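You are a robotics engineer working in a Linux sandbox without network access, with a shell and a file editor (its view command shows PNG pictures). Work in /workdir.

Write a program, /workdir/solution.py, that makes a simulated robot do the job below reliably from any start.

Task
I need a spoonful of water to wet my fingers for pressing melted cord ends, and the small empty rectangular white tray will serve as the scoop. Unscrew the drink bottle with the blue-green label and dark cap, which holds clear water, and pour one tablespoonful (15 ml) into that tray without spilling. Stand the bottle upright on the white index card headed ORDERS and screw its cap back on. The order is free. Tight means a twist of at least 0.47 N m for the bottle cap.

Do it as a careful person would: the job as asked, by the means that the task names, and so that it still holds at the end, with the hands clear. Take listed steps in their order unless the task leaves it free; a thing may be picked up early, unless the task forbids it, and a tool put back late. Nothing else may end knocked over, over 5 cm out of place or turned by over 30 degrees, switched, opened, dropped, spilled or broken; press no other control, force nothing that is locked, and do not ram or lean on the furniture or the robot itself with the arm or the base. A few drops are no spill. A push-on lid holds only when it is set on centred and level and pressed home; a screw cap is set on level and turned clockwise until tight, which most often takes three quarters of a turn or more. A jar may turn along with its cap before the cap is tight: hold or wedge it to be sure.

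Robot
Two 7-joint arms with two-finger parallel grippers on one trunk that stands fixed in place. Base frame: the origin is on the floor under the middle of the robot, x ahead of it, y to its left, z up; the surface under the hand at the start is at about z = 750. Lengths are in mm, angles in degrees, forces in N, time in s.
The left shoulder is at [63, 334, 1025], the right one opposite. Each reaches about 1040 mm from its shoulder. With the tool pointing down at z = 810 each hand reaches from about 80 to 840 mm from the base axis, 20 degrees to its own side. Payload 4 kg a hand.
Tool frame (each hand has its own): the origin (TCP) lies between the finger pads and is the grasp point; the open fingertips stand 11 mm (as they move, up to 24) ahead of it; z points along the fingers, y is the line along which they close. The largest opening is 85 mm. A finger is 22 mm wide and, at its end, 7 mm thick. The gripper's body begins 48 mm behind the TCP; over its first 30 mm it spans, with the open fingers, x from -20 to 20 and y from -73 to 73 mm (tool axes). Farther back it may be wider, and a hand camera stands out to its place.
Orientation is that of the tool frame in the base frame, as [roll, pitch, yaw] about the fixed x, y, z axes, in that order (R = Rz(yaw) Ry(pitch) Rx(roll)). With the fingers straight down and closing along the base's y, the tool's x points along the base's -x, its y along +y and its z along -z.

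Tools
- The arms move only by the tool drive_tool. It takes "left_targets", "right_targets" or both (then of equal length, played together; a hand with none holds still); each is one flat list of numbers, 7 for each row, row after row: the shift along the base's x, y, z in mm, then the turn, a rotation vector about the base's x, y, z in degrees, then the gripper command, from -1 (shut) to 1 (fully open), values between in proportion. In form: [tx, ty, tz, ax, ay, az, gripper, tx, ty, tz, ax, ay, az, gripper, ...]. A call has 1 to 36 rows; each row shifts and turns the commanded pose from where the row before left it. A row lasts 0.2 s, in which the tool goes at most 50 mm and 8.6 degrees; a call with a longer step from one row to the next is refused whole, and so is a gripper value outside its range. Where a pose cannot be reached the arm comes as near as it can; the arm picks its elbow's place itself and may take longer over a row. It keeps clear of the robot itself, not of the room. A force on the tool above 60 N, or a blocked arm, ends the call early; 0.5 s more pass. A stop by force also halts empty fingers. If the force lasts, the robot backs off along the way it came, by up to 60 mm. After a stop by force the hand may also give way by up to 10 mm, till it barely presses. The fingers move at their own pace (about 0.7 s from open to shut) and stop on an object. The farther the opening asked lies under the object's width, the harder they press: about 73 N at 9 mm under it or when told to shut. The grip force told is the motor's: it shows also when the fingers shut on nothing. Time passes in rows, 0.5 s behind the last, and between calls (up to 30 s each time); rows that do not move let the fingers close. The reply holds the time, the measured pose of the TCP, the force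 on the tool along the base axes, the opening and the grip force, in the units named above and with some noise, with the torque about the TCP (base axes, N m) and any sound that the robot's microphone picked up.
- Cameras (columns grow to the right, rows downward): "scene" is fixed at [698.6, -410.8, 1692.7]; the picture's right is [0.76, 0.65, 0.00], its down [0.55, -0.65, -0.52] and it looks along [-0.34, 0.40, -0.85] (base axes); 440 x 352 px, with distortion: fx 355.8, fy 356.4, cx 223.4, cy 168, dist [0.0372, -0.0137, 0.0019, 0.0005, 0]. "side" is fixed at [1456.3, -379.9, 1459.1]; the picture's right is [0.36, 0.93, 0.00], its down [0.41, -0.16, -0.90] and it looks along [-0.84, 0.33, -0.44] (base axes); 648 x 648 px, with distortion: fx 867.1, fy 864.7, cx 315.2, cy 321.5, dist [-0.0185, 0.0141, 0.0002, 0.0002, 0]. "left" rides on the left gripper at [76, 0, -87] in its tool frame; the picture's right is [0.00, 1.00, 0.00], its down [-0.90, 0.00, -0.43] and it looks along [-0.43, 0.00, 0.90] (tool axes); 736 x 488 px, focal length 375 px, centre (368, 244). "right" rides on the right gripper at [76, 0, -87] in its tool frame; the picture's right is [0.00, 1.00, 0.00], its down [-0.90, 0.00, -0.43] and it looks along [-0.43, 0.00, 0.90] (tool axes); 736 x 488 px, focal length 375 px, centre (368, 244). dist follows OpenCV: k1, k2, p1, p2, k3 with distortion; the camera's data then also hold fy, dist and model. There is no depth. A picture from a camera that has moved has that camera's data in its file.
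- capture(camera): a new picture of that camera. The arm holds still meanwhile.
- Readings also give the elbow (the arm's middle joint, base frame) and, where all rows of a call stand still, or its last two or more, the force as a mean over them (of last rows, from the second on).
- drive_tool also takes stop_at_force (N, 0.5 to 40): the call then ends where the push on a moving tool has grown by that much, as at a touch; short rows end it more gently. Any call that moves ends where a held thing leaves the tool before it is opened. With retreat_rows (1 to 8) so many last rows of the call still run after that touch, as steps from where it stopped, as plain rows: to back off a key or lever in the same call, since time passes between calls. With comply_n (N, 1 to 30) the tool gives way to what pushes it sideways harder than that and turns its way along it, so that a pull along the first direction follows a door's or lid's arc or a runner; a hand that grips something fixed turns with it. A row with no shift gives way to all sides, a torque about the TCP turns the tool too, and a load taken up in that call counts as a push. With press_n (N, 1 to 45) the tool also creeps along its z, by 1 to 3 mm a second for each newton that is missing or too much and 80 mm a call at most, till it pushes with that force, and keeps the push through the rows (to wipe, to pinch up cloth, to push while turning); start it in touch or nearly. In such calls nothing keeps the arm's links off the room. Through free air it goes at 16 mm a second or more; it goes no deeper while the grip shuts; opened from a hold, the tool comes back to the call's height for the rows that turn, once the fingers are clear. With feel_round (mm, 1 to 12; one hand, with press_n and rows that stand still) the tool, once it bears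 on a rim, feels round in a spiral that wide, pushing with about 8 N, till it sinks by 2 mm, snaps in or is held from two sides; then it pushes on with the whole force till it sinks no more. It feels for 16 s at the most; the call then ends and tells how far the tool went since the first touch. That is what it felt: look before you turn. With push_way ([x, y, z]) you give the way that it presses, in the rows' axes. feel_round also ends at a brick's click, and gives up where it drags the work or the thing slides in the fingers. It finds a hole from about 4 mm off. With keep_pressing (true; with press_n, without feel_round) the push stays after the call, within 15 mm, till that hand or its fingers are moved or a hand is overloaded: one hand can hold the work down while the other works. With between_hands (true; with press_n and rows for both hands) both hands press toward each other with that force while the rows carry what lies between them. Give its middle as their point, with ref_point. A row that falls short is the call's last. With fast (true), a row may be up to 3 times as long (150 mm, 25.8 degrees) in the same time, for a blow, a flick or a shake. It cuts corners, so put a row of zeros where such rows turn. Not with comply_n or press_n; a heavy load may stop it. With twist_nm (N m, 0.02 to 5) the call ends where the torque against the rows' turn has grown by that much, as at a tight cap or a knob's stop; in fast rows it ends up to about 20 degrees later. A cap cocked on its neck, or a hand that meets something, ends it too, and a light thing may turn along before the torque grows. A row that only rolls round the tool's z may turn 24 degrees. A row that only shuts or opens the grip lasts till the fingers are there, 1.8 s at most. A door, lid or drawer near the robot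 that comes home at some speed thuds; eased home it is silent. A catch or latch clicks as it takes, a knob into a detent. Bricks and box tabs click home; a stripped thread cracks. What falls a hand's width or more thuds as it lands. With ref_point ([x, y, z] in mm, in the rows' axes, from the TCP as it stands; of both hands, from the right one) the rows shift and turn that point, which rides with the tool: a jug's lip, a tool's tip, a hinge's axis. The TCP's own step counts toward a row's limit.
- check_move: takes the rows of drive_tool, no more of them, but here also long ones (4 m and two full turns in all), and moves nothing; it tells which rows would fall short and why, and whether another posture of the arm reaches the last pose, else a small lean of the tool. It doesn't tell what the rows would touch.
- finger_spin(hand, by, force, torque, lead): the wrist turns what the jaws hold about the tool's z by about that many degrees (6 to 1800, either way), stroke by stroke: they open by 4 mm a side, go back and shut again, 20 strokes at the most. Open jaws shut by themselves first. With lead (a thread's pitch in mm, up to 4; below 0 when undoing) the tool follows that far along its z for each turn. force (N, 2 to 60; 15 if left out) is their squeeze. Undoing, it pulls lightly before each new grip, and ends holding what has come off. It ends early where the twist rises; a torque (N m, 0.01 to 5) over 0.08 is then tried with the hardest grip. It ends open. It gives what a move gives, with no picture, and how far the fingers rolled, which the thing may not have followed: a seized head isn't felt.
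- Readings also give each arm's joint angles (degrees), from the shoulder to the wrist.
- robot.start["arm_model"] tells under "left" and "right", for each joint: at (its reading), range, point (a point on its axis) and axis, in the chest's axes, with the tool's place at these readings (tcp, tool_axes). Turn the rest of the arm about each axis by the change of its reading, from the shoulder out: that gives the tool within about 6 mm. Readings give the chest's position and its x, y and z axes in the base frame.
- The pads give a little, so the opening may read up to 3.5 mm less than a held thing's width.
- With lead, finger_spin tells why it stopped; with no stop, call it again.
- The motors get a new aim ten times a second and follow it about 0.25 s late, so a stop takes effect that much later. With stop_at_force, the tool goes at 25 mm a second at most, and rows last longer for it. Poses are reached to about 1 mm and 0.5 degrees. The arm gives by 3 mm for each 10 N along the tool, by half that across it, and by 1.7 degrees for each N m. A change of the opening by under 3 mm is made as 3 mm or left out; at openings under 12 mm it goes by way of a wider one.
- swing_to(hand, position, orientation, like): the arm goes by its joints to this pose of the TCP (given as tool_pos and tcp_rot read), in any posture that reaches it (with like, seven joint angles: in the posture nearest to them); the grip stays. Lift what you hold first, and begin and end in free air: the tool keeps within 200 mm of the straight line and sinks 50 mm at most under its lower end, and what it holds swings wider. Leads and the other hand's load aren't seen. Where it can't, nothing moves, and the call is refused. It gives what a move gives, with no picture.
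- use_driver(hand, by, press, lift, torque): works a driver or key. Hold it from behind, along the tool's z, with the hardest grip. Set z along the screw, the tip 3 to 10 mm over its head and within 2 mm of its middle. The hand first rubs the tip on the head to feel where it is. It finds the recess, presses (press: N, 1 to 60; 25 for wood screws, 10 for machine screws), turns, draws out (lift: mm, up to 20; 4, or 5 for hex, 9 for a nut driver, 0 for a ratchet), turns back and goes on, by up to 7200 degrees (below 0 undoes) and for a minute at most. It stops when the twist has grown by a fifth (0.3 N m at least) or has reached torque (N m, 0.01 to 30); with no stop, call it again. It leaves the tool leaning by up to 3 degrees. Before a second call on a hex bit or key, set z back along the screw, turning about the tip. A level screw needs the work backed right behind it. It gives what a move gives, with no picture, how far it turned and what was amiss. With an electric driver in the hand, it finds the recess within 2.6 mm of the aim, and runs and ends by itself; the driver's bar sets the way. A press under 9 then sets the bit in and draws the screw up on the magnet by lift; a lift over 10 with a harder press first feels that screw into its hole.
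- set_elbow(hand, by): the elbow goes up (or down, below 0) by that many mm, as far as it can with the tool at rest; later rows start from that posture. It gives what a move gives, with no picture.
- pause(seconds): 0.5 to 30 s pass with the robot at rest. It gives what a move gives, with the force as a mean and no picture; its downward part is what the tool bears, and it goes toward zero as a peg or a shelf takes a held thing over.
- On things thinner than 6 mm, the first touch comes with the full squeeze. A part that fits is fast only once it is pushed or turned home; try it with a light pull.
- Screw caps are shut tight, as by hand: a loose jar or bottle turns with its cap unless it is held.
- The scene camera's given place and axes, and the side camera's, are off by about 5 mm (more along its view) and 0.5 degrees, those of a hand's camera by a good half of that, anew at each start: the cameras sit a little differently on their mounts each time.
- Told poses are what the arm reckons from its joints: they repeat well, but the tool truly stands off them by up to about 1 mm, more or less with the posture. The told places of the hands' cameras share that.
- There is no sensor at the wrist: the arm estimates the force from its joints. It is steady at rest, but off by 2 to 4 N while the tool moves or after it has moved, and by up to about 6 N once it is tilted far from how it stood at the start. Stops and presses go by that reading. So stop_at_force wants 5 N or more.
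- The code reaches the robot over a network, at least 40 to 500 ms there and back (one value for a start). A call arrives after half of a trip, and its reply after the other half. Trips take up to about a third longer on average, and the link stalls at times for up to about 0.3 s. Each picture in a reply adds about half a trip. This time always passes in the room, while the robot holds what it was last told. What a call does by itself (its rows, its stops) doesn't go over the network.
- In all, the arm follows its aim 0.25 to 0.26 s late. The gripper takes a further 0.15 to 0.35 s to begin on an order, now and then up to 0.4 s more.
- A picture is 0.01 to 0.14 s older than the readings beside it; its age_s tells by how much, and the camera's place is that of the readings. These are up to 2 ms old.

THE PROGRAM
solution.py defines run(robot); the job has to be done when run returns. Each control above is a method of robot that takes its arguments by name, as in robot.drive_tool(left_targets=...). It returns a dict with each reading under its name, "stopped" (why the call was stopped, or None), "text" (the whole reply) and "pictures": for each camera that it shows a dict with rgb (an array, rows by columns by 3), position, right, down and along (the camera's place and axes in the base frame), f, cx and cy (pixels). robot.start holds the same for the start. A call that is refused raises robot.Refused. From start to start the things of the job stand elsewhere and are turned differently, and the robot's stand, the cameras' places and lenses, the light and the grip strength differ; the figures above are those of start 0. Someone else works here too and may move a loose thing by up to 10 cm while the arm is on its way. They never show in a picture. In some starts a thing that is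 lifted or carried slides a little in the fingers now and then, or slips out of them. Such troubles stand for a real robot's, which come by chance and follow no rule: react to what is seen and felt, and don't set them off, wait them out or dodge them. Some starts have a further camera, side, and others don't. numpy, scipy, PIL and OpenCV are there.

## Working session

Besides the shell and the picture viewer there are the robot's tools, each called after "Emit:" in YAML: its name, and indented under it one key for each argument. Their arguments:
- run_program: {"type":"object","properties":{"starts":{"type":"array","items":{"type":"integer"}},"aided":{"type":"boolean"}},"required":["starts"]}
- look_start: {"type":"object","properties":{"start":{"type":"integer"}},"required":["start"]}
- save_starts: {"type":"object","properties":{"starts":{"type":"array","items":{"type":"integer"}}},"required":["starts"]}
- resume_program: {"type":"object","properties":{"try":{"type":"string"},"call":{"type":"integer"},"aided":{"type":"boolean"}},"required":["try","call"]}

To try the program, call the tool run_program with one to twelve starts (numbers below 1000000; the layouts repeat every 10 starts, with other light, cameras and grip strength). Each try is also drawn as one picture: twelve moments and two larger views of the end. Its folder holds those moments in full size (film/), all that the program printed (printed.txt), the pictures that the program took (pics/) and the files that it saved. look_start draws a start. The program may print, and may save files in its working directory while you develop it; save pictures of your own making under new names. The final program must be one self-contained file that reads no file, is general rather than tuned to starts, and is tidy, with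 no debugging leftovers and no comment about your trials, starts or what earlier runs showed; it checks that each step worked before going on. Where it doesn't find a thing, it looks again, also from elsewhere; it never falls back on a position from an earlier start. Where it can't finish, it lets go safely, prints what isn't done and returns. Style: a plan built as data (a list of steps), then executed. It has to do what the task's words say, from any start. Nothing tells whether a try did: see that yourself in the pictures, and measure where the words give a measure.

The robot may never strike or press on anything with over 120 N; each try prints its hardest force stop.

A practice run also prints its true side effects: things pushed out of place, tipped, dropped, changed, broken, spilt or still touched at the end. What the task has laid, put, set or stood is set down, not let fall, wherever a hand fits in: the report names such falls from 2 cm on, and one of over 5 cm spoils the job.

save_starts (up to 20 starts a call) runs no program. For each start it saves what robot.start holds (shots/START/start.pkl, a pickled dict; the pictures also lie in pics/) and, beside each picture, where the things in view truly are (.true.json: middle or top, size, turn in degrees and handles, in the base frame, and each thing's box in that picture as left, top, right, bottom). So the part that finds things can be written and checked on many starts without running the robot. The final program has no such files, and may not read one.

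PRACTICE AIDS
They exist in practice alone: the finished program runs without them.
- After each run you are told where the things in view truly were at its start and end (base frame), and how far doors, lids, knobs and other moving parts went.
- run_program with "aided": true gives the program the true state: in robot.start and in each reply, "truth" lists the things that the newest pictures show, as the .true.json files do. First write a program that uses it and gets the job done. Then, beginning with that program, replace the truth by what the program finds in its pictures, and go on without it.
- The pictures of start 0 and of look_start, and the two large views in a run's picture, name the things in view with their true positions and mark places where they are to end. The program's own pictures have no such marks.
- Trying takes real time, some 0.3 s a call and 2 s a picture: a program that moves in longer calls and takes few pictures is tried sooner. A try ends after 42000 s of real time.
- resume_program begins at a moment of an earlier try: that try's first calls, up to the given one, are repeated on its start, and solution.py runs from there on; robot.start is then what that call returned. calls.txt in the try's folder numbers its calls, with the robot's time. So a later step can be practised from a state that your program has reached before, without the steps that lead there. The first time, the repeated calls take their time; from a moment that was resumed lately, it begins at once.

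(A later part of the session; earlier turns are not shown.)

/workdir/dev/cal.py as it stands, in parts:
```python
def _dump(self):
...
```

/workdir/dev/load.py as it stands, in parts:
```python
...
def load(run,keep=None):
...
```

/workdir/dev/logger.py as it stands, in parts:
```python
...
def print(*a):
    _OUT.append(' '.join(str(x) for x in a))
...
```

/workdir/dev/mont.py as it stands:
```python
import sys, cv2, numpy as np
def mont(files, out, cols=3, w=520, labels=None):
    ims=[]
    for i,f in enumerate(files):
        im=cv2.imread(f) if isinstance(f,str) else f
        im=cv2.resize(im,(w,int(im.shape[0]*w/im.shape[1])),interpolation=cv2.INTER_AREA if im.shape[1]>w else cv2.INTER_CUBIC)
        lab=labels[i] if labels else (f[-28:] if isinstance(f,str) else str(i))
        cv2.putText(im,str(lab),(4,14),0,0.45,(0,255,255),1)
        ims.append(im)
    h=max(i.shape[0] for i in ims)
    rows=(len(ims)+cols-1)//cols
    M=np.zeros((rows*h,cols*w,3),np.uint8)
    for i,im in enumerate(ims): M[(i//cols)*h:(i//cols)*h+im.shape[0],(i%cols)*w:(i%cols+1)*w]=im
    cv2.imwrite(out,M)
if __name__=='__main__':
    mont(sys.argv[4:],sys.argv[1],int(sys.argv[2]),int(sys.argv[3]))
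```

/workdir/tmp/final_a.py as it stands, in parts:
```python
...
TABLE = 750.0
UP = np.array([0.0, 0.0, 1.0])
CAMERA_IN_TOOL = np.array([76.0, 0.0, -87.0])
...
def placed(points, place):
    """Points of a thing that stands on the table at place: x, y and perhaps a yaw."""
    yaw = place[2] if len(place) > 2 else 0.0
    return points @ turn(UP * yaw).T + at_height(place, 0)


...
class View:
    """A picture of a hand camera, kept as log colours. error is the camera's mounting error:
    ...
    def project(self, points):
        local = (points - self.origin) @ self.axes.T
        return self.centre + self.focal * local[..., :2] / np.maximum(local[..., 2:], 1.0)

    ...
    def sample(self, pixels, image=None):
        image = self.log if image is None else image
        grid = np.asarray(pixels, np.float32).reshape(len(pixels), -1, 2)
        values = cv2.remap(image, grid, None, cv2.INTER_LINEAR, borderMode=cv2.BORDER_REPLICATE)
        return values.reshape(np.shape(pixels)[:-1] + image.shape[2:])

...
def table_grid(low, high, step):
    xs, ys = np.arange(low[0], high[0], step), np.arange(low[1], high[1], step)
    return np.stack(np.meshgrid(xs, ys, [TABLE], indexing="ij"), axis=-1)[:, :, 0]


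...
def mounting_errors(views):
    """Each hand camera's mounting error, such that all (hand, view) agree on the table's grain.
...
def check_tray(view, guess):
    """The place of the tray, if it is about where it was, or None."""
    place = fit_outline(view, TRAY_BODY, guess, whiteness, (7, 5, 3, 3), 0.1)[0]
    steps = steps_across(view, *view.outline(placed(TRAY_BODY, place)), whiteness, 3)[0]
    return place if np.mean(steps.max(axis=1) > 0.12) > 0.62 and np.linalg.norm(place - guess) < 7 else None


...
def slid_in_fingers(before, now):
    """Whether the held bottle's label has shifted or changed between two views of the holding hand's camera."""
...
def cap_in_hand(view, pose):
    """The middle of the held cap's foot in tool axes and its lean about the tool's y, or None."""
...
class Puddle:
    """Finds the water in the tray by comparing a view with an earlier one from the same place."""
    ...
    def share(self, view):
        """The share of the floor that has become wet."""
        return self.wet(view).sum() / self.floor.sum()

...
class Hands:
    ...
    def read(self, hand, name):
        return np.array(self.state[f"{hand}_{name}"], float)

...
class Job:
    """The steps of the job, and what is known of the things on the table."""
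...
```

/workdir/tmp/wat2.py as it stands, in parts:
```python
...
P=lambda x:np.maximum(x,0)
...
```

View /workdir/runs/026_start131/film.png

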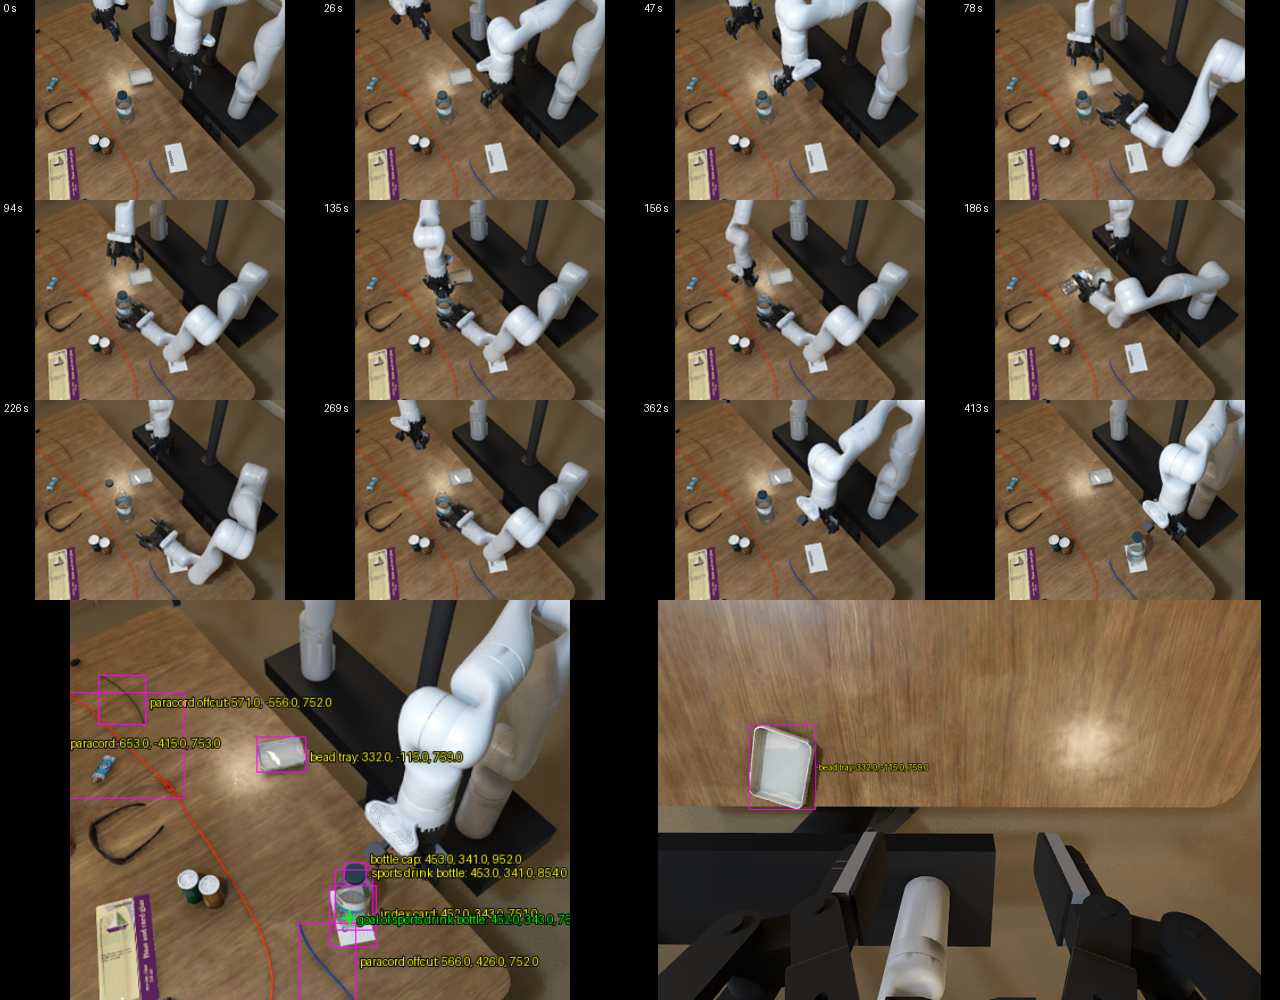

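```bash
cd /workdir && cat > tmp/verify.py <<'E'
exec(open('/workdir/dev/load.py').read())
import json,re
TR={0:(499,-247,-153),1:(332,-115,159),2:(423,-96,31),3:(295,-270,64),4:(515,-226,-42),5:(468,-304,-167),6:(282,-16,3),7:(378,26,139),8:(333,-198,-173),9:(474,-124,72)}
tiles=[];labs=[];ends=[]
for d in sorted(glob.glob('/workdir/runs/%s_start*'%sys.argv[1])):
    s=int(d.split('start')[1]); P=[]
    for f in sorted(glob.glob(d+'/pics/*_left.json')+glob.glob(d+'/pics/*_right.json')):
        p=json.load(open(f)); p['rgb']=cv2.imread(f[:-4]+'png')[...,::-1]; p['n']=int(os.path.basename(f)[:3]); p['cam']='left' if 'left' in f else 'right'; P.append(p)
    E=mounting_errors([(p['cam'],View(p)) for p in P[:8]])
    for p in P: p['v']=View(p,E[p['cam']]); p['z']=p['position'][2]-TABLE
    tray=np.array(TR[s%10],float)
    W=[p for p in P if p['cam']=='right' and abs(p['z']-225)<4 and abs(np.linalg.norm(np.array(p['position'][:2])-tray[:2])-130)<15]
    # left views while tilted
    calls=[l.split() for l in open(d+'/calls.txt') if l[0].isdigit()]
    spins=[int(c[0]) for c in calls if c[3]=='finger_spin']
    Lv=[p for p in P if p['cam']=='left' and spins[0]<p['n']<spins[-1]]
    rounds=[];ref=None
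    for a,b in zip(Lv,Lv[1:]):
        tilted=lambda p:abs(p['right'][2])>0.3
        if tilted(b) and not tilted(a): ref=a; rounds.append('')
        if tilted(b): rounds[-1]+='S' if slid_in_fingers(ref['v'],b['v']) else '.'
    C=[p for p in P if p['cam']=='left' and p['n']>spins[-1] and p['z']<325 and p['along'][2]<-0.85]
    dep=[]
    for p in C:
        A=np.array([p['right'],p['down'],p['along']]); y=A[0]; z=-0.43*A[1]+0.90*A[2]; z/=np.linalg.norm(z); R=Rotation.from_matrix(np.column_stack([np.cross(y,z),y,z])).as_matrix()
        h=cap_in_hand(p['v'],(np.array(p['position'])-R@CAMERA_IN_TOOL,R)); dep.append(('|' if p['z']<302 else '')+('nan' if h is None else '%.0f'%h[0][2]))
    pl=check_tray(W[-1]['v'],tray); pl=tray if pl is None else pl
    same=[p for p in W if np.linalg.norm(np.array(p['position'])-W[-1]['position'])<3]
    first=[p for p in same if True][1 if len(same)>1 else 0]
    pu=Puddle(pl,first['v']); sh=pu.share(W[-1]['v'])
    g=re.search(r'([\d.]+) ml',open(d+'/printed.txt').read()).group(1)
    print(s,'level',g,'wet share %.2f'%sh,'same view from start',same[0] is W[0],'spins',len(spins),'rounds',rounds,'depths',' '.join(dep))
    im=W[-1]['v'].sample(W[-1]['v'].project(pu.points),W[-1]['v'].rgb).transpose(1,0,2)
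    tiles.append(np.ascontiguousarray(im[...,::-1]).astype(np.uint8)); labs.append('%d %s ml'%(s,g))
    ends.append(cv2.imread(d+'/film.png')[600:,70:570])
mont(tiles,'/workdir/tmp/trays.png',4,320,labs); mont(ends,'/workdir/tmp/ends.png',4,400,labs)
E
python3 tmp/verify.py 026
```

```text
130 level 14.3 wet share 0.69 same view from start True spins 2 rounds ['.......'] depths |18 19 19 19 19 18 19 18 17 19 19 19 18 18 17 18 18 17 17 18 18
131 level 17.0 wet share 0.78 same view from start True spins 2 rounds ['......'] depths |19 19 19 19 19 19 19 20 19 19 19 19 19 19 19
132 level 16.4 wet share 0.91 same view from start True spins 2 rounds ['S', '.S', '......'] depths |22 22 22 22 22 22 22 22 22 22 21 21 21
133 level 14.2 wet share 0.90 same view from start True spins 2 rounds ['.......', '..', 'S'] depths |21 21 21 21 22 22 22 22 22 22 22 22 22 22 22 22
134 level 14.4 wet share 0.86 same view from start True spins 2 rounds ['......'] depths |17 17 17 17 18 17 18 17 17 17
135 level 14.8 wet share 0.89 same view from start True spins 2 rounds ['......', '..'] depths |19 19 19 19 19 19 20 19 18 19 19 19 19 19 18 19 18 18 18 18
136 level 16.6 wet share 0.94 same view from start True spins 2 rounds ['S', '......', 'S', '.S', 'S', '.S'] depths |22 22 22 23 22 22 23 23 23 22 22 22
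137 level 14.2 wet share 0.78 same view from start True spins 2 rounds ['.......', '..'] depths |20 20 20 20 20 19 19 19 19 20 19 19 19 19 19 19 18
138 level 14.1 wet share 0.88 same view from start True spins 2 rounds ['......', '..', '..', '..', '..'] depths |23 23 23 23 23 22 23 22 22 22 23 23 22 23 23 22 22 23
139 level 14.4 wet share 0.85 same view from start True spins 2 rounds ['......', '..', '..'] depths |19 19 19 19 20 19 19 19 19 19 19
140 level 14.2 wet share 0.79 same view from start True spins 2 rounds ['......', '..', '..'] depths |21 21 22 21 22 21 21 21 20 21 21 21 20 20 21 20 20 20 20 20 20
141 level 15.7 wet share 0.84 same view from start True spins 2 rounds ['......'] depths |18 18 18 18 18 18 18 18 18 18 18 18 18 19 18
```

View /workdir/tmp/trays.png

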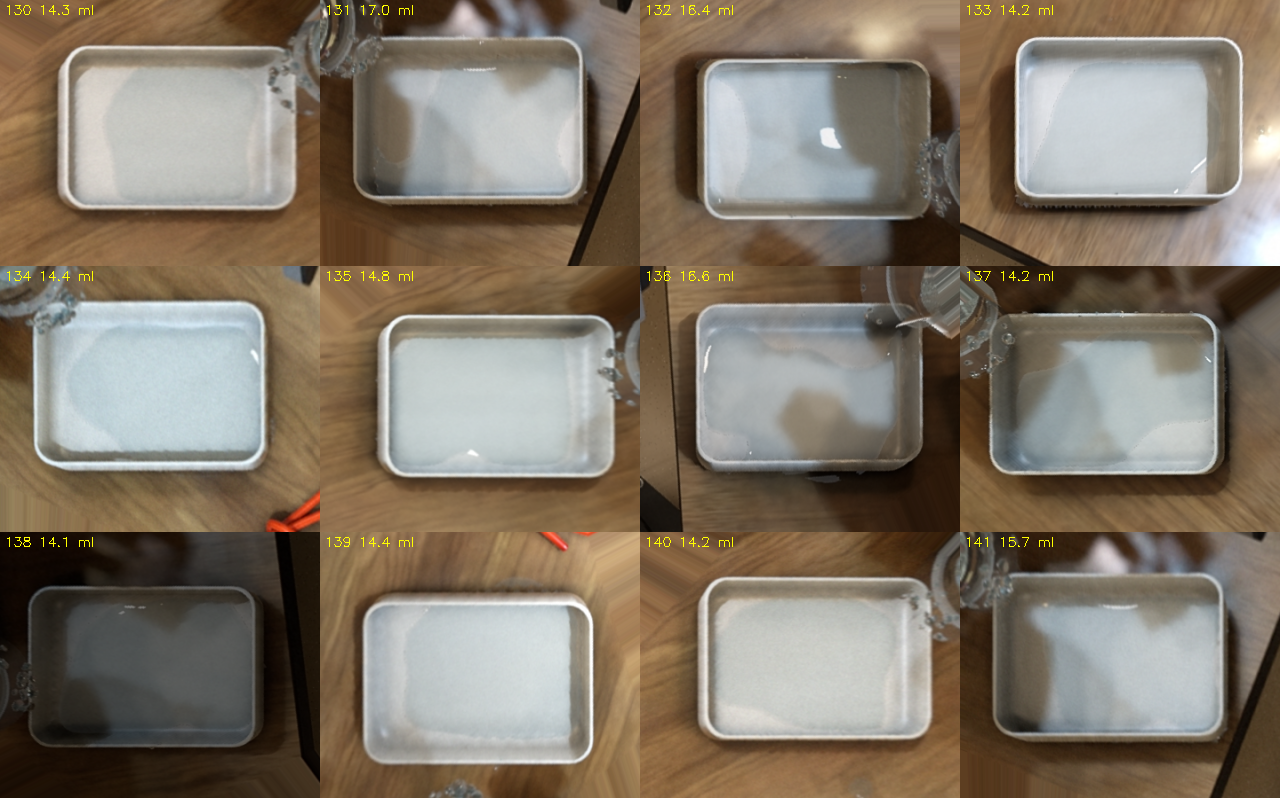

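View /workdir/tmp/ends.png

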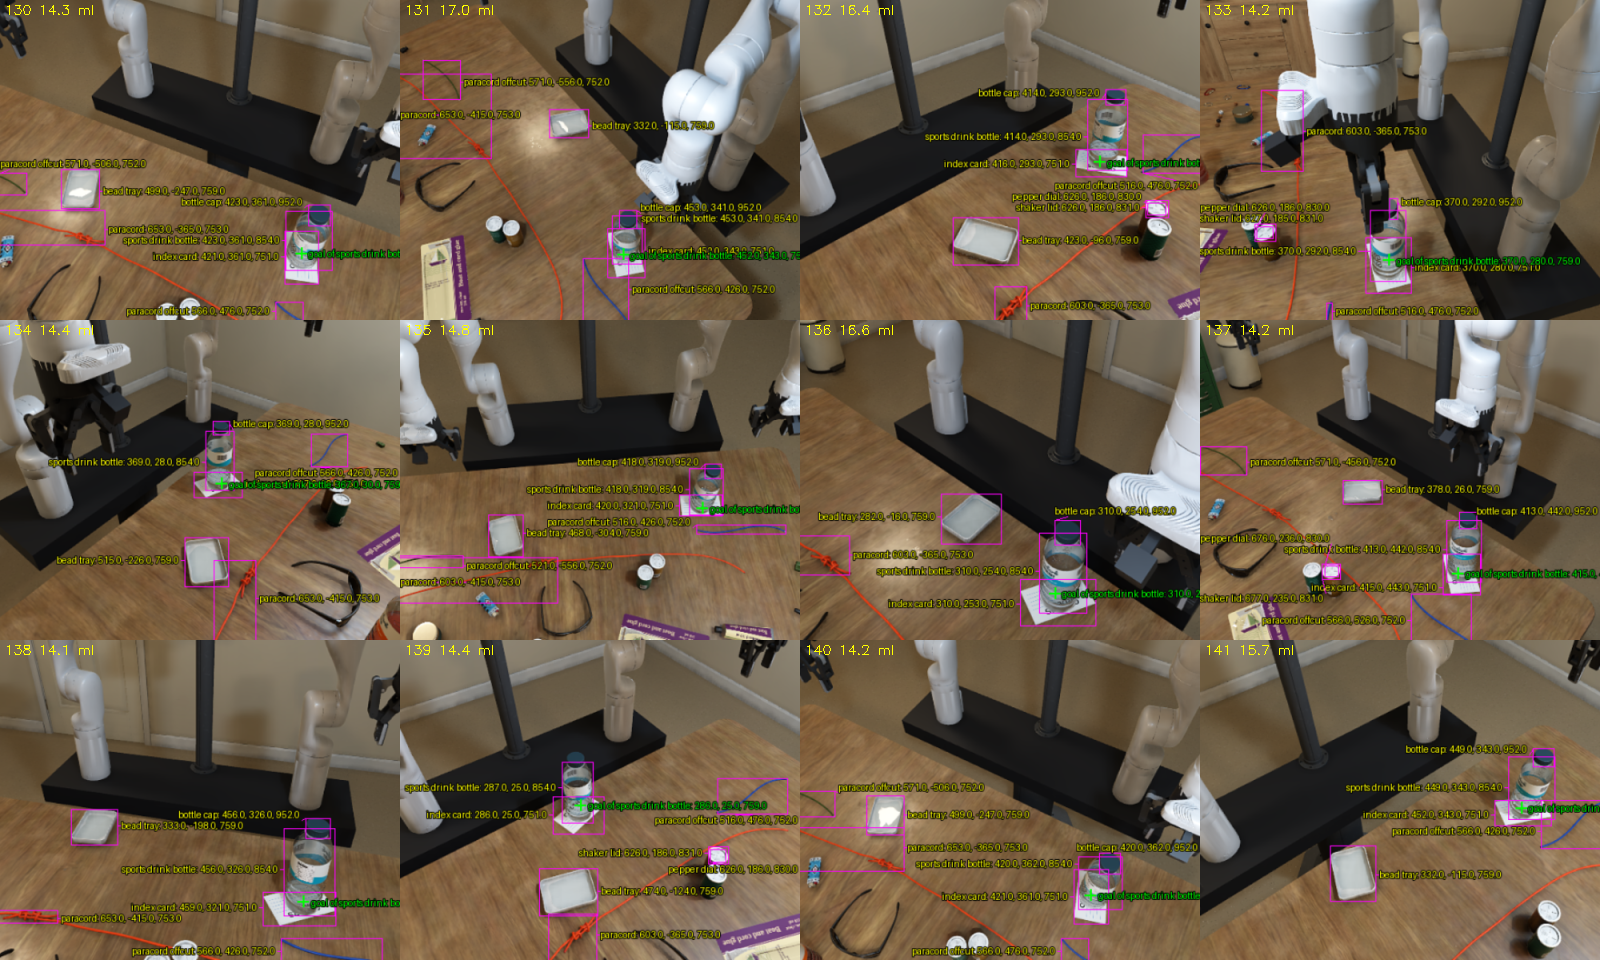

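```bash
cd /workdir && cat > tmp/v136.py <<'E'
exec(open('/workdir/dev/load.py').read())
import json
ims=[];labs=[]
for s in (136,132,133):
    d='/workdir/runs/026_start%d'%s; P=[]
    for f in sorted(glob.glob(d+'/pics/*_left.json')):
        p=json.load(open(f)); p['rgb']=cv2.imread(f[:-4]+'png')[...,::-1]; p['n']=int(os.path.basename(f)[:3]); P.append(p)
    calls=[l.split() for l in open(d+'/calls.txt') if l[0].isdigit()]
    spins=[int(c[0]) for c in calls if c[3]=='finger_spin']
    Lv=[p for p in P if spins[0]<p['n']<spins[-1]]
    tilted=lambda p:abs(p['right'][2])>0.3
    for a,b in zip(Lv,Lv[1:]):
        if tilted(b) and not tilted(a): ref=a
        if tilted(b) and slid_in_fingers(View(ref),View(b)):
            ims.append(np.hstack([ref['rgb'][100:,200:540],b['rgb'][100:,200:540]])[...,::-1].copy()); labs.append('%d %d>%d'%(s,ref['n'],b['n']))
mont(ims,'/workdir/tmp/sl.png',3,440,labs)
d='/workdir/runs/026_start136'; W=[]
for f in sorted(glob.glob(d+'/pics/*_right.json')):
    p=json.load(open(f))
    if abs(p['position'][2]-975)<4: p['rgb']=cv2.imread(f[:-4]+'png'); p['n']=os.path.basename(f)[:3]; W.append(p)
g=table_grid((-110,-100),(110,100),0.6)-UP*TABLE; pts=placed(g,np.array([282,-16,3.]))
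sel=[W[k] for k in np.linspace(0,len(W)-1,8).astype(int)]
mont([np.clip(View(p).sample(View(p).project(pts),View(p).rgb).transpose(1,0,2)*1.3,0,255).astype(np.uint8).copy() for p in sel],'/workdir/tmp/t136.png',4,330,[p['n'] for p in sel])
E
python3 tmp/v136.py
```

```text
(no output)
```

View /workdir/tmp/sl.png

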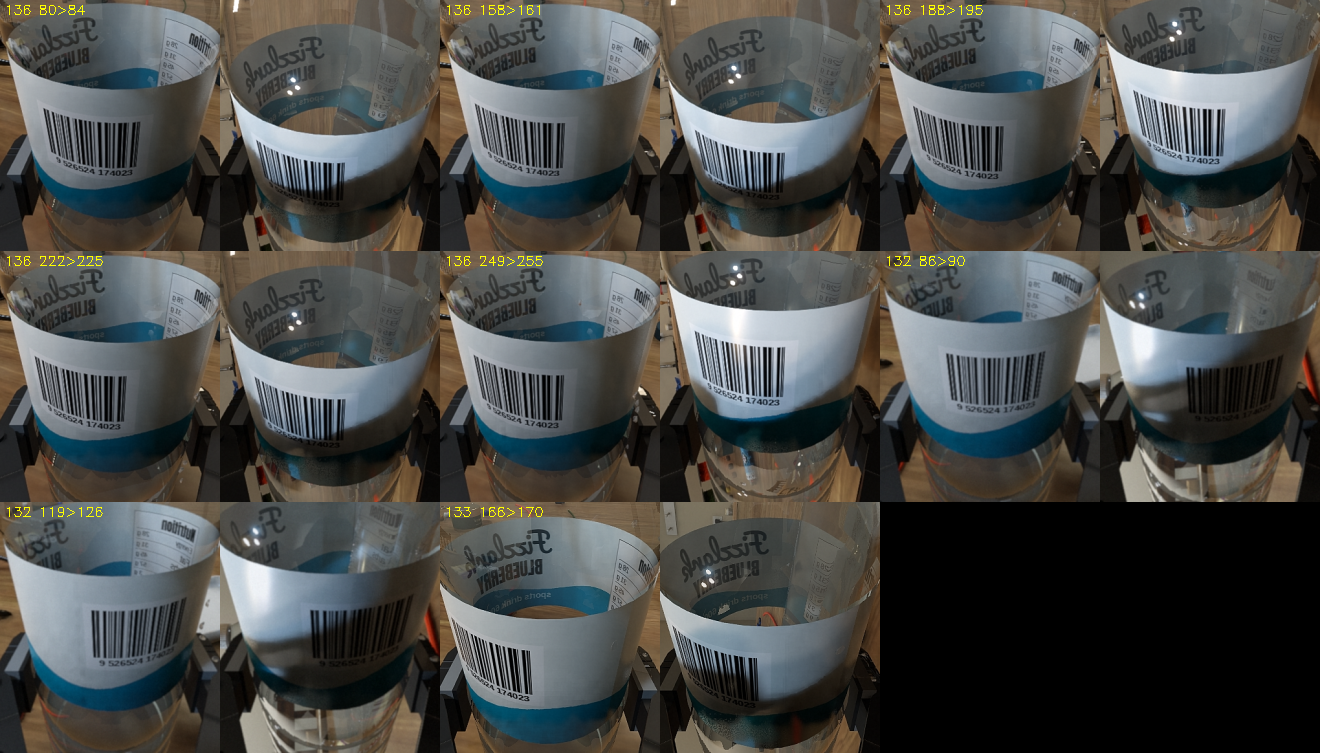

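View /workdir/tmp/t136.png

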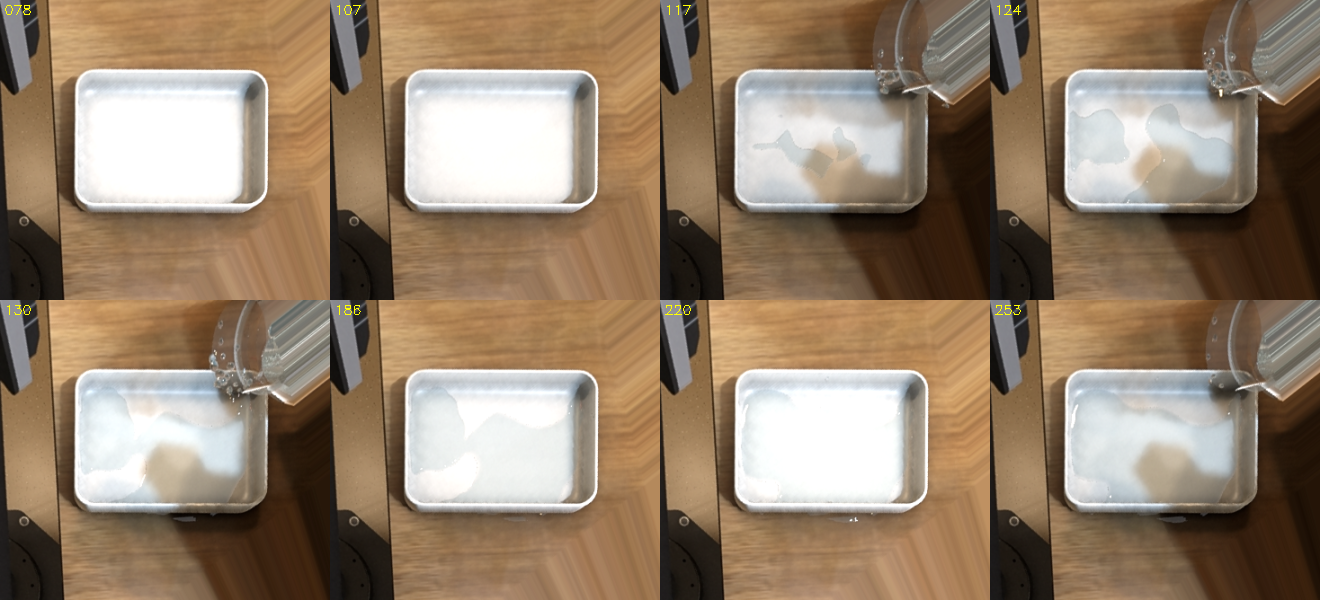

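```bash
cd /workdir && cat > tmp/drops.py <<'E'
exec(open('/workdir/dev/load.py').read())
import json
TR={0:(499,-247,-153),1:(332,-115,159),2:(423,-96,31),3:(295,-270,64),4:(515,-226,-42),5:(468,-304,-167),6:(282,-16,3),7:(378,26,139),8:(333,-198,-173),9:(474,-124,72)}
ims=[];labs=[]
for d in sorted(glob.glob('/workdir/runs/%s_start*'%sys.argv[1])):
    s=int(d.split('start')[1]); tray=np.array(TR[s%10],float); W=[]
    for f in sorted(glob.glob(d+'/pics/*_right.json')):
        p=json.load(open(f))
        if abs(p['position'][2]-975)<4 and abs(np.linalg.norm(np.array(p['position'][:2])-tray[:2])-130)<15: p['f_']=f; W.append(p)
    p=W[-1]; p['rgb']=cv2.imread(p['f_'][:-4]+'png'); v=View(p)
    pts=placed(table_grid((-105,-85),(105,85),0.5)-UP*TABLE,tray)
    im=v.sample(v.project(pts),v.rgb).transpose(1,0,2); im=255*(im/np.percentile(im,97)).clip(0,1)**0.65
    ims.append(im.astype(np.uint8).copy()); labs.append(str(s))
mont(ims,'/workdir/tmp/drops.png',4,420,labs)
E
python3 tmp/drops.py 026
```

```text
(no output)
```

View /workdir/tmp/drops.png

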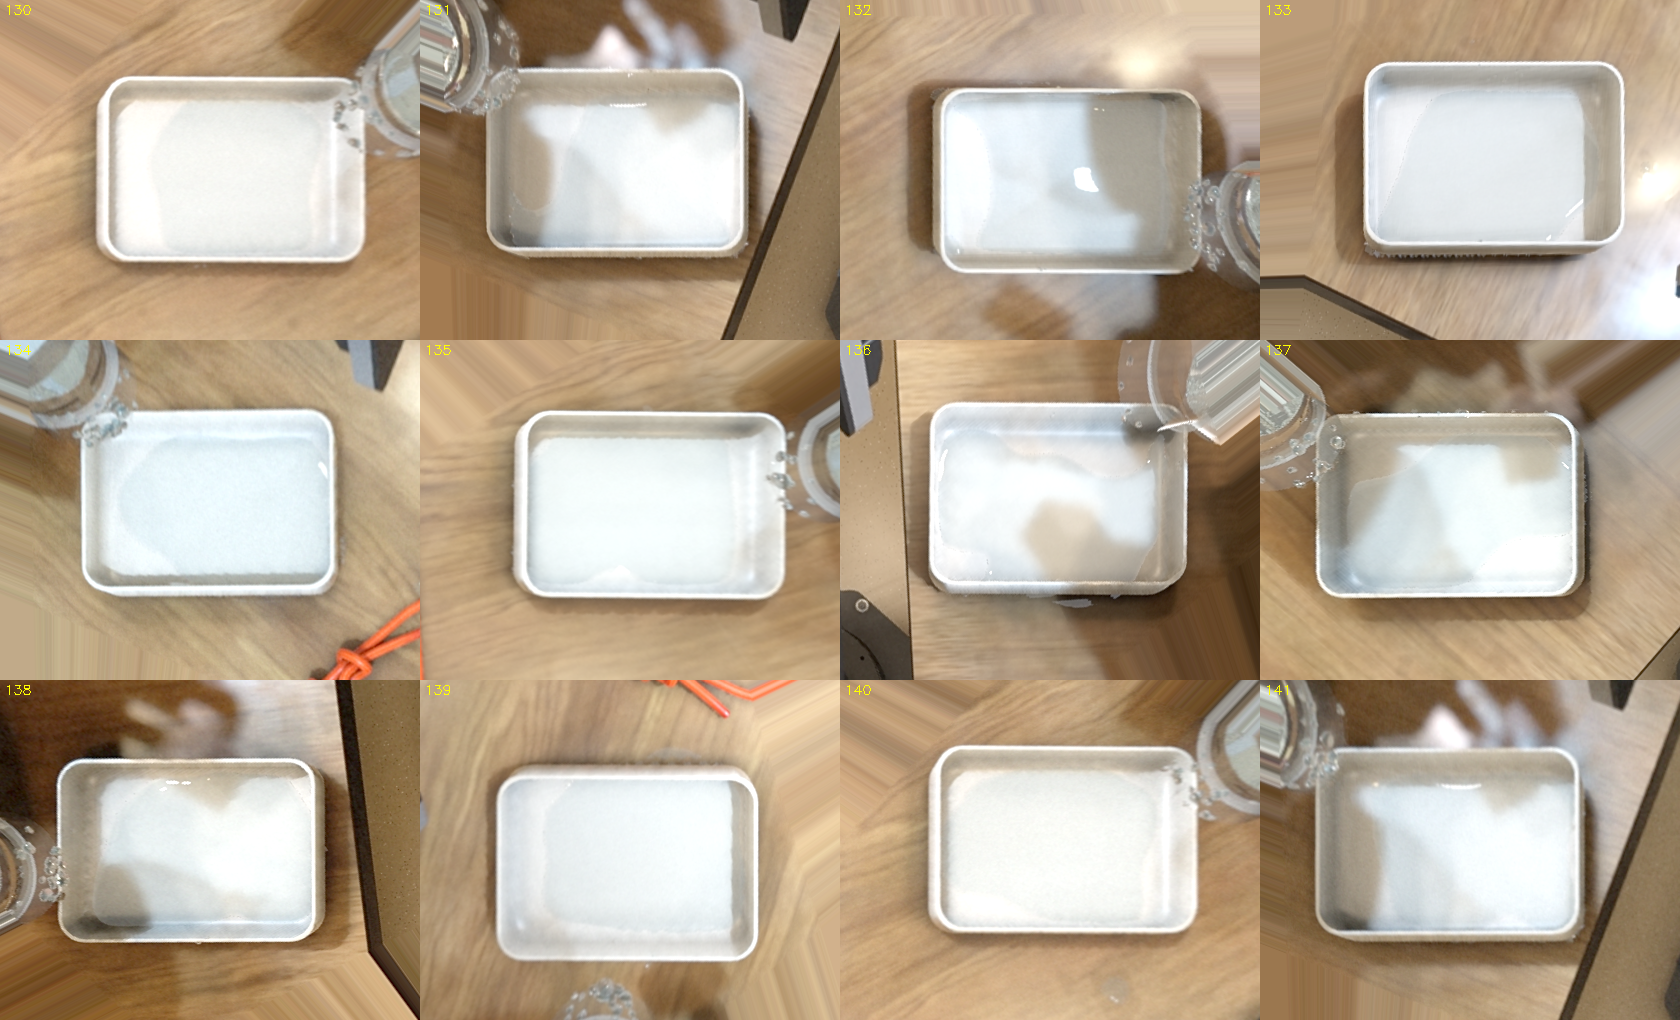

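```bash
cd /workdir; cat dev/cal.py; for s in 130 131 136 137; do tail -1 runs/026_start$s/calls.txt; done; ls shots 2>/dev/null | head -30
```

```text
def _dump(self):
  H=self.hands; mark('final')
  for attempt in range(3):
    t=self.tray=self.locate('right','tray',find_tray,self.tray); opts=[]
    for k in range(4):
        az=t[2]+90*k; d=(60 if k%2==0 else 42.5)-1
        for flip in (90,-90):
            P=(at_height(t,28)-d*heading(az),tool_axes(az+flip,90)); q=H.arms['right'].posture(P)
            if q is None: continue
            path=[(P[0]+UP*(25+110*s),turn(np.cross(UP,heading(az))*105*s)@P[1]) for s in smooth(24)]
            A=H.arms['right']; Q=[q]
            for p in path:
                if Q[-1] is not None: Q.append(A.solve(p,Q[-1]))
            if Q[-1] is None: continue
            Q=np.array(Q); e=min((Q-A.low).min(),(A.high-Q).min(),min(A.forward(x)[2][3][2]-950 for x in Q)/4,3*abs(Q[:,5]).min())
            opts.append((e-0.05*abs(q[6]),P,path,q))
    _,P,path,q=max(opts,key=lambda o:o[0])
    H.opening['right']=30; H.swing('right',(P[0]+UP*200,P[1]),H.arms['right'].solve((P[0]+UP*200,P[1]),q)); H.go('right',P,20); H.grip('right',0)
    r=H.follow('right',H.line('right',(P[0]+UP*25,P[1]),8)) or H.follow('right',path+[path[-1]]*12)
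    print('dump',r); mark('dumped'); H.look('right')
    if not r: return
    H.grip('right',40); self.rise('right')
PLAN.append(('dump',_dump,Job.unscrew))
203 412.8 s drive_tool
188 412.8 s drive_tool
321 641.9 s drive_tool
247 560.4 s drive_tool
0
1
10
11
12
13
14
15
16
17
18
19
2
3
4
5
6
7
8
9
```

Emit:
save_starts:
  starts: [130,131,136]

```text
shots/130: start.pkl, pics/000_scene.true.json, pics/000_right.true.json, pics/000_left.true.json, pics/000_side.true.json
shots/131: start.pkl, pics/000_scene.true.json, pics/000_right.true.json, pics/000_left.true.json, pics/000_side.true.json
shots/136: start.pkl, pics/000_scene.true.json, pics/000_right.true.json, pics/000_left.true.json, pics/000_side.true.json
```

```bash
cd /workdir && cat > dev/mkdump.py <<'E'
import pickle,sys,json
TR={0:(499,-247,-153),1:(332,-115,159),6:(282,-16,3)}
s=int(sys.argv[1]); st=pickle.load(open('/workdir/shots/%d/start.pkl'%s,'rb'))
src=open('/workdir/tmp/final_a.py').read()+open('/workdir/dev/cal.py').read()
src+='''
def mark(t): pass
def run(robot):
    robot.start.setdefault('arm_model',%s); robot.start.setdefault('chest position',%s)
    job=Job(robot); job.tray=np.array(%s,float); _dump(job)
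'''%(json.dumps(st['arm_model']),list(st['chest position']),TR[s%10])
open('/workdir/solution.py','w').write(src)
E
python3 dev/mkdump.py 130 && python3 -c "import runpy; runpy.run_path('solution.py')"
```

```text
(no output)
```

Emit:
resume_program:
  try: "026_start130"
  call: 203

```text
start 130: the program crashed; ended at 413 s after 0 calls; force stops 0; side effects: none; picture: runs/028_start130/film.png
truly, at the start (base frame, mm): sports drink bottle middle [522.0, -91.0, 852.0], turned 133.0 degrees; bead tray middle [499.0, -247.0, 759.0], turned -153.0 degrees; index card middle [421.0, 361.0, 751.0], turned -162.0 degrees; bottle cap middle [522.0, -91.0, 950.0], turned 133.0 degrees
truly, at the end (base frame, mm): sports drink bottle middle [423.0, 361.0, 854.0], turned -169.0 degrees; bead tray middle [499.0, -247.0, 759.0], turned -153.0 degrees; index card middle [421.0, 361.0, 751.0], turned -162.0 degrees; bottle cap middle [423.0, 361.0, 952.0], turned 85.0 degrees; paracord offcut middle [566.0, 476.0, 752.0]; paracord offcut middle [571.0, -506.0, 752.0]; paracord middle [653.0, -365.0, 753.0]
truly, parts that move: pepper dial turns from 0 (shut) to 90 (open) degrees: 90 at the start, 90 to 90 on the way, 90 at the end; salt dial turns from 0 (shut) to 90 (open) degrees: 0 at the start, 0 to 0 on the way, 0 at the end; right sunglasses arm turns from 0 (shut) to 90 (open) degrees: 0 at the start, 0 to 0 on the way, 0 at the end; left sunglasses arm turns from 0 (shut) to 82 (open) degrees: -0 at the start, -0 to -0 on the way, -0 at the end; green plunger slides from 0 (shut) to 4 (open) mm: -0 at the start, -0 to -0 on the way, -0 at the end
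t call last):
  File "<frozen runpy>", line 203, in _run_module_as_main
  File "<frozen runpy>", line 88, in _run_code
  File "solution.py", line 1611, in run
    robot.start.setdefault('arm_model',{"left": {"at": [14.66, 7.34, -23.36, 80.39, 2.92, 92.96, 142.25], "range": [[-175.0, 175.0], [-126.0, 126.0], [-175.0, 175.0], [2.0, 145.0], [-175.0, 175.0], [-117.0, 117.0], [-175.0, 175.0]], "point": [[60.0, 330.0, -128.4], [61.4, 335.2, 0.0], [89.0, 334.6, 208.7], [111.1, 322.7, 417.6], [271.9, 190.4, 428.4], [355.5, 125.6, 433.6], [355.2, 125.6, 266.2]], "axis": [[0.0, 0.0, -1.0], [0.2531, 0.9675, 0.0], [0.1236, -0.0323, 0.9918], [0.6128, 0.7886, -0.0507], [0.7902, -0.6108, 0.0499], [0.6115, 0.7912, 0.0003], [-0.0013, 0.0013, -1.0]], "slides": [false, false, false, false, false, false, false], "tcp": [355.0, 125.8, 124.1], "tool_axes": [[-1.0, -0.0008, 0.0013], [-0.0008, 1.0, 0.0013], [-0.0013, 0.0013, -1.0]]}, "right": {"at": [-16.71, 14.29, -49.78, 78.23, 10.87, 92.37, 148.26], "range": [[-175.0, 175.0], [-126.0, 126.0], [-175.0, 175.0], [2.0, 145.0], [-175.0, 175.0], [-117.0, 117.0], [-175.0, 175.0]], "point": [[60.0, -330.0, -128.4], [58.5, -335.1, 0.0], [106.4, -356.2, 203.9], [152.8, -365.8, 408.9], [326.6, -251.0, 418.8], [416.5, -195.2, 423.2], [416.4, -195.0, 255.8]], "axis": [[0.0, 0.0, 1.0], [0.2876, 0.9578, 0.0], [-0.2364, 0.071, -0.969], [-0.5231, 0.8312, 0.1885], [-0.8499, -0.5254, -0.0416], [-0.5258, 0.8506, 0.0001], [-0.0002, -0.0002, 1.0]], "slides": [false, false, false, false, false, false, false], "tcp": [416.5, -195.0, 113.7], "tool_axes": [[-1.0, 0.0002, -0.0002], [0.0002, 1.0, 0.0002], [0.0002, 0.0002, -1.0]]}}); robot.start.setdefault('chest position',[-0.1, 0.1, 1024.9])
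                                                                                                                                                                                                                                                                                                                                                                                                                                                                                                                                                                                                                   ^^^^^
NameError: name 'false' is not defined. Did you mean: 'False'?
```

```bash
cd /workdir && sed -i "s/json.dumps(st\['arm_model'\])/repr(st['arm_model'])/" dev/mkdump.py && python3 dev/mkdump.py 130 && tail -2 solution.py | cut -c1-120 && grep -c "false" solution.py
```

```text
    robot.start.setdefault('arm_model',{'left': {'at': [14.66, 7.34, -23.36, 80.39, 2.92, 92.96, 142.25], 'range': [[-17
    job=Job(robot); job.tray=np.array((499, -247, -153),float); _dump(job)
0
```

Emit:
resume_program:
  try: "026_start130"
  call: 203

```text
start 130: the program ran to its end; ended at 436 s after 9 calls; force stops 0; side effects: bead tray tipped; spilled 13 ml or g; bead tray was pushed out of place; bead tray is still touched; something was spilt; picture: runs/029_start130/film.png
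truly, at the start (base frame, mm): sports drink bottle middle [522.0, -91.0, 852.0], turned 133.0 degrees; bead tray middle [499.0, -247.0, 759.0], turned -153.0 degrees; index card middle [421.0, 361.0, 751.0], turned -162.0 degrees; bottle cap middle [522.0, -91.0, 950.0], turned 133.0 degrees
truly, at the end (base frame, mm): sports drink bottle middle [423.0, 361.0, 854.0], turned -169.0 degrees; bead tray middle [531.0, -309.0, 879.0], turned -153.0 degrees; index card middle [421.0, 361.0, 751.0], turned -162.0 degrees; bottle cap middle [423.0, 361.0, 952.0], turned 85.0 degrees; paracord middle [653.0, -365.0, 753.0]; beaded sleeve middle [725.0, -301.0, 758.0], turned 130.0 degrees; lighter middle [729.0, -297.0, 758.0], turned 130.0 degrees; paracord offcut middle [571.0, -506.0, 752.0]; right sunglasses arm middle [761.0, -144.0, 773.0], turned to 0.0 degrees (shut 0.0, open 90.0); left sunglasses arm middle [746.0, -23.0, 773.0], turned to -0.0 degrees (shut 0.0, open 82.0); sunglasses middle [820.0, -74.0, 771.0], turned -82.0 degrees; paracord offcut middle [566.0, 476.0, 752.0]; bottle cap middle [902.0, -139.0, 950.0], turned -80.0 degrees; sports drink bottle middle [902.0, -139.0, 852.0], turned -80.0 degrees; bead middle [800.0, -555.0, 755.0], turned -90.0 degrees; paracord middle [630.0, 103.0, 753.0]
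truly, parts that move: right sunglasses arm turns from 0 (shut) to 90 (open) degrees: 0 at the start, 0 to 0 on the way, 0 at the end; left sunglasses arm turns from 0 (shut) to 82 (open) degrees: -0 at the start, -0 to -0 on the way, -0 at the end
dump None
```

```bash
cd /workdir && python3 dev/mkdump.py 131 && python3 -c "import runpy; runpy.run_path('solution.py')"
```

```text
(no output)
```

Emit:
resume_program:
  try: "026_start131"
  call: 188

```text
start 131: the program ran to its end; ended at 436 s after 9 calls; force stops 0; side effects: bead tray tipped; spilled 14 ml or g; bead tray was pushed out of place; bead tray is still touched; something was spilt; picture: runs/030_start131/film.png
truly, at the start (base frame, mm): sports drink bottle middle [520.0, 50.0, 852.0], turned -57.0 degrees; bead tray middle [332.0, -115.0, 759.0], turned 159.0 degrees; index card middle [452.0, 343.0, 751.0], turned -115.0 degrees; bottle cap middle [520.0, 50.0, 950.0], turned -57.0 degrees; paracord middle [630.0, 53.0, 753.0]
truly, at the end (base frame, mm): sports drink bottle middle [453.0, 341.0, 854.0], turned -32.0 degrees; bead tray middle [246.0, -82.0, 863.0], turned -21.0 degrees; index card middle [452.0, 343.0, 751.0], turned -115.0 degrees; bottle cap middle [453.0, 341.0, 952.0], turned -121.0 degrees; paracord offcut middle [566.0, 426.0, 752.0]; paracord middle [630.0, 53.0, 753.0]
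truly, parts that move: pepper dial turns from 0 (shut) to 90 (open) degrees: 90 at the start, 90 to 90 on the way, 90 at the end; salt dial turns from 0 (shut) to 90 (open) degrees: 0 at the start, 0 to 0 on the way, 0 at the end; left sunglasses arm turns from 0 (shut) to 82 (open) degrees: -0 at the start, -0 to -0 on the way, -0 at the end; right sunglasses arm turns from 0 (shut) to 90 (open) degrees: 0 at the start, 0 to 0 on the way, 0 at the end
dump None
```

```bash
cd /workdir && cp tmp/final_a.py solution.py && cmp solution.py runs/026_start131/solution.py && echo restored; for d in runs/016_start* runs/020_start* runs/011_start*; do echo -n "$d "; grep GAUGE $d/out.txt | tail -1 | cut -c1-12; done
```

```text
restored
runs/016_start90 GAUGE 15.0 (
runs/016_start91 GAUGE 14.5 (
runs/016_start92 GAUGE 14.2 (
runs/016_start93 GAUGE 14.2 (
runs/016_start94 GAUGE 22.5 (
runs/016_start95 GAUGE 14.9 (
runs/016_start97 GAUGE 14.5 (
runs/016_start99 GAUGE 14.4 (
runs/020_start101 GAUGE 14.5 (
runs/020_start102 GAUGE 15.1 (
runs/020_start111 GAUGE 15.6 (
runs/020_start113 GAUGE 15.3 (
runs/020_start120 GAUGE 14.1 (
runs/020_start121 GAUGE 15.5 (
runs/020_start124 GAUGE 14.9 (
runs/020_start125 GAUGE 14.1 (
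runs/020_start126 GAUGE 16.7 (
runs/020_start93 GAUGE 14.9 (
runs/011_start70 GAUGE 12.6 (
runs/011_start71 GAUGE 14.4 (
runs/011_start73 GAUGE 15.7 (
runs/011_start75 GAUGE 14.2 (
runs/011_start76 GAUGE 13.9 (
runs/011_start77 GAUGE 13.9 (
```

```bash
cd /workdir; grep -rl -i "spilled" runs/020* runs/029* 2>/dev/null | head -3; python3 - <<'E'
import glob,cv2,sys,numpy as np
sys.path.insert(0,'/workdir/dev')
from mont import mont
fs=[sorted(glob.glob(d+'/pics/*_right.png'))[-1] for d in ['/workdir/runs/029_start130','/workdir/runs/030_start131']+sorted(glob.glob('/workdir/runs/020_*'))[:4]]
mont(fs,'/workdir/tmp/dumped.png',3,560)
E
```

```text
(no output)
```

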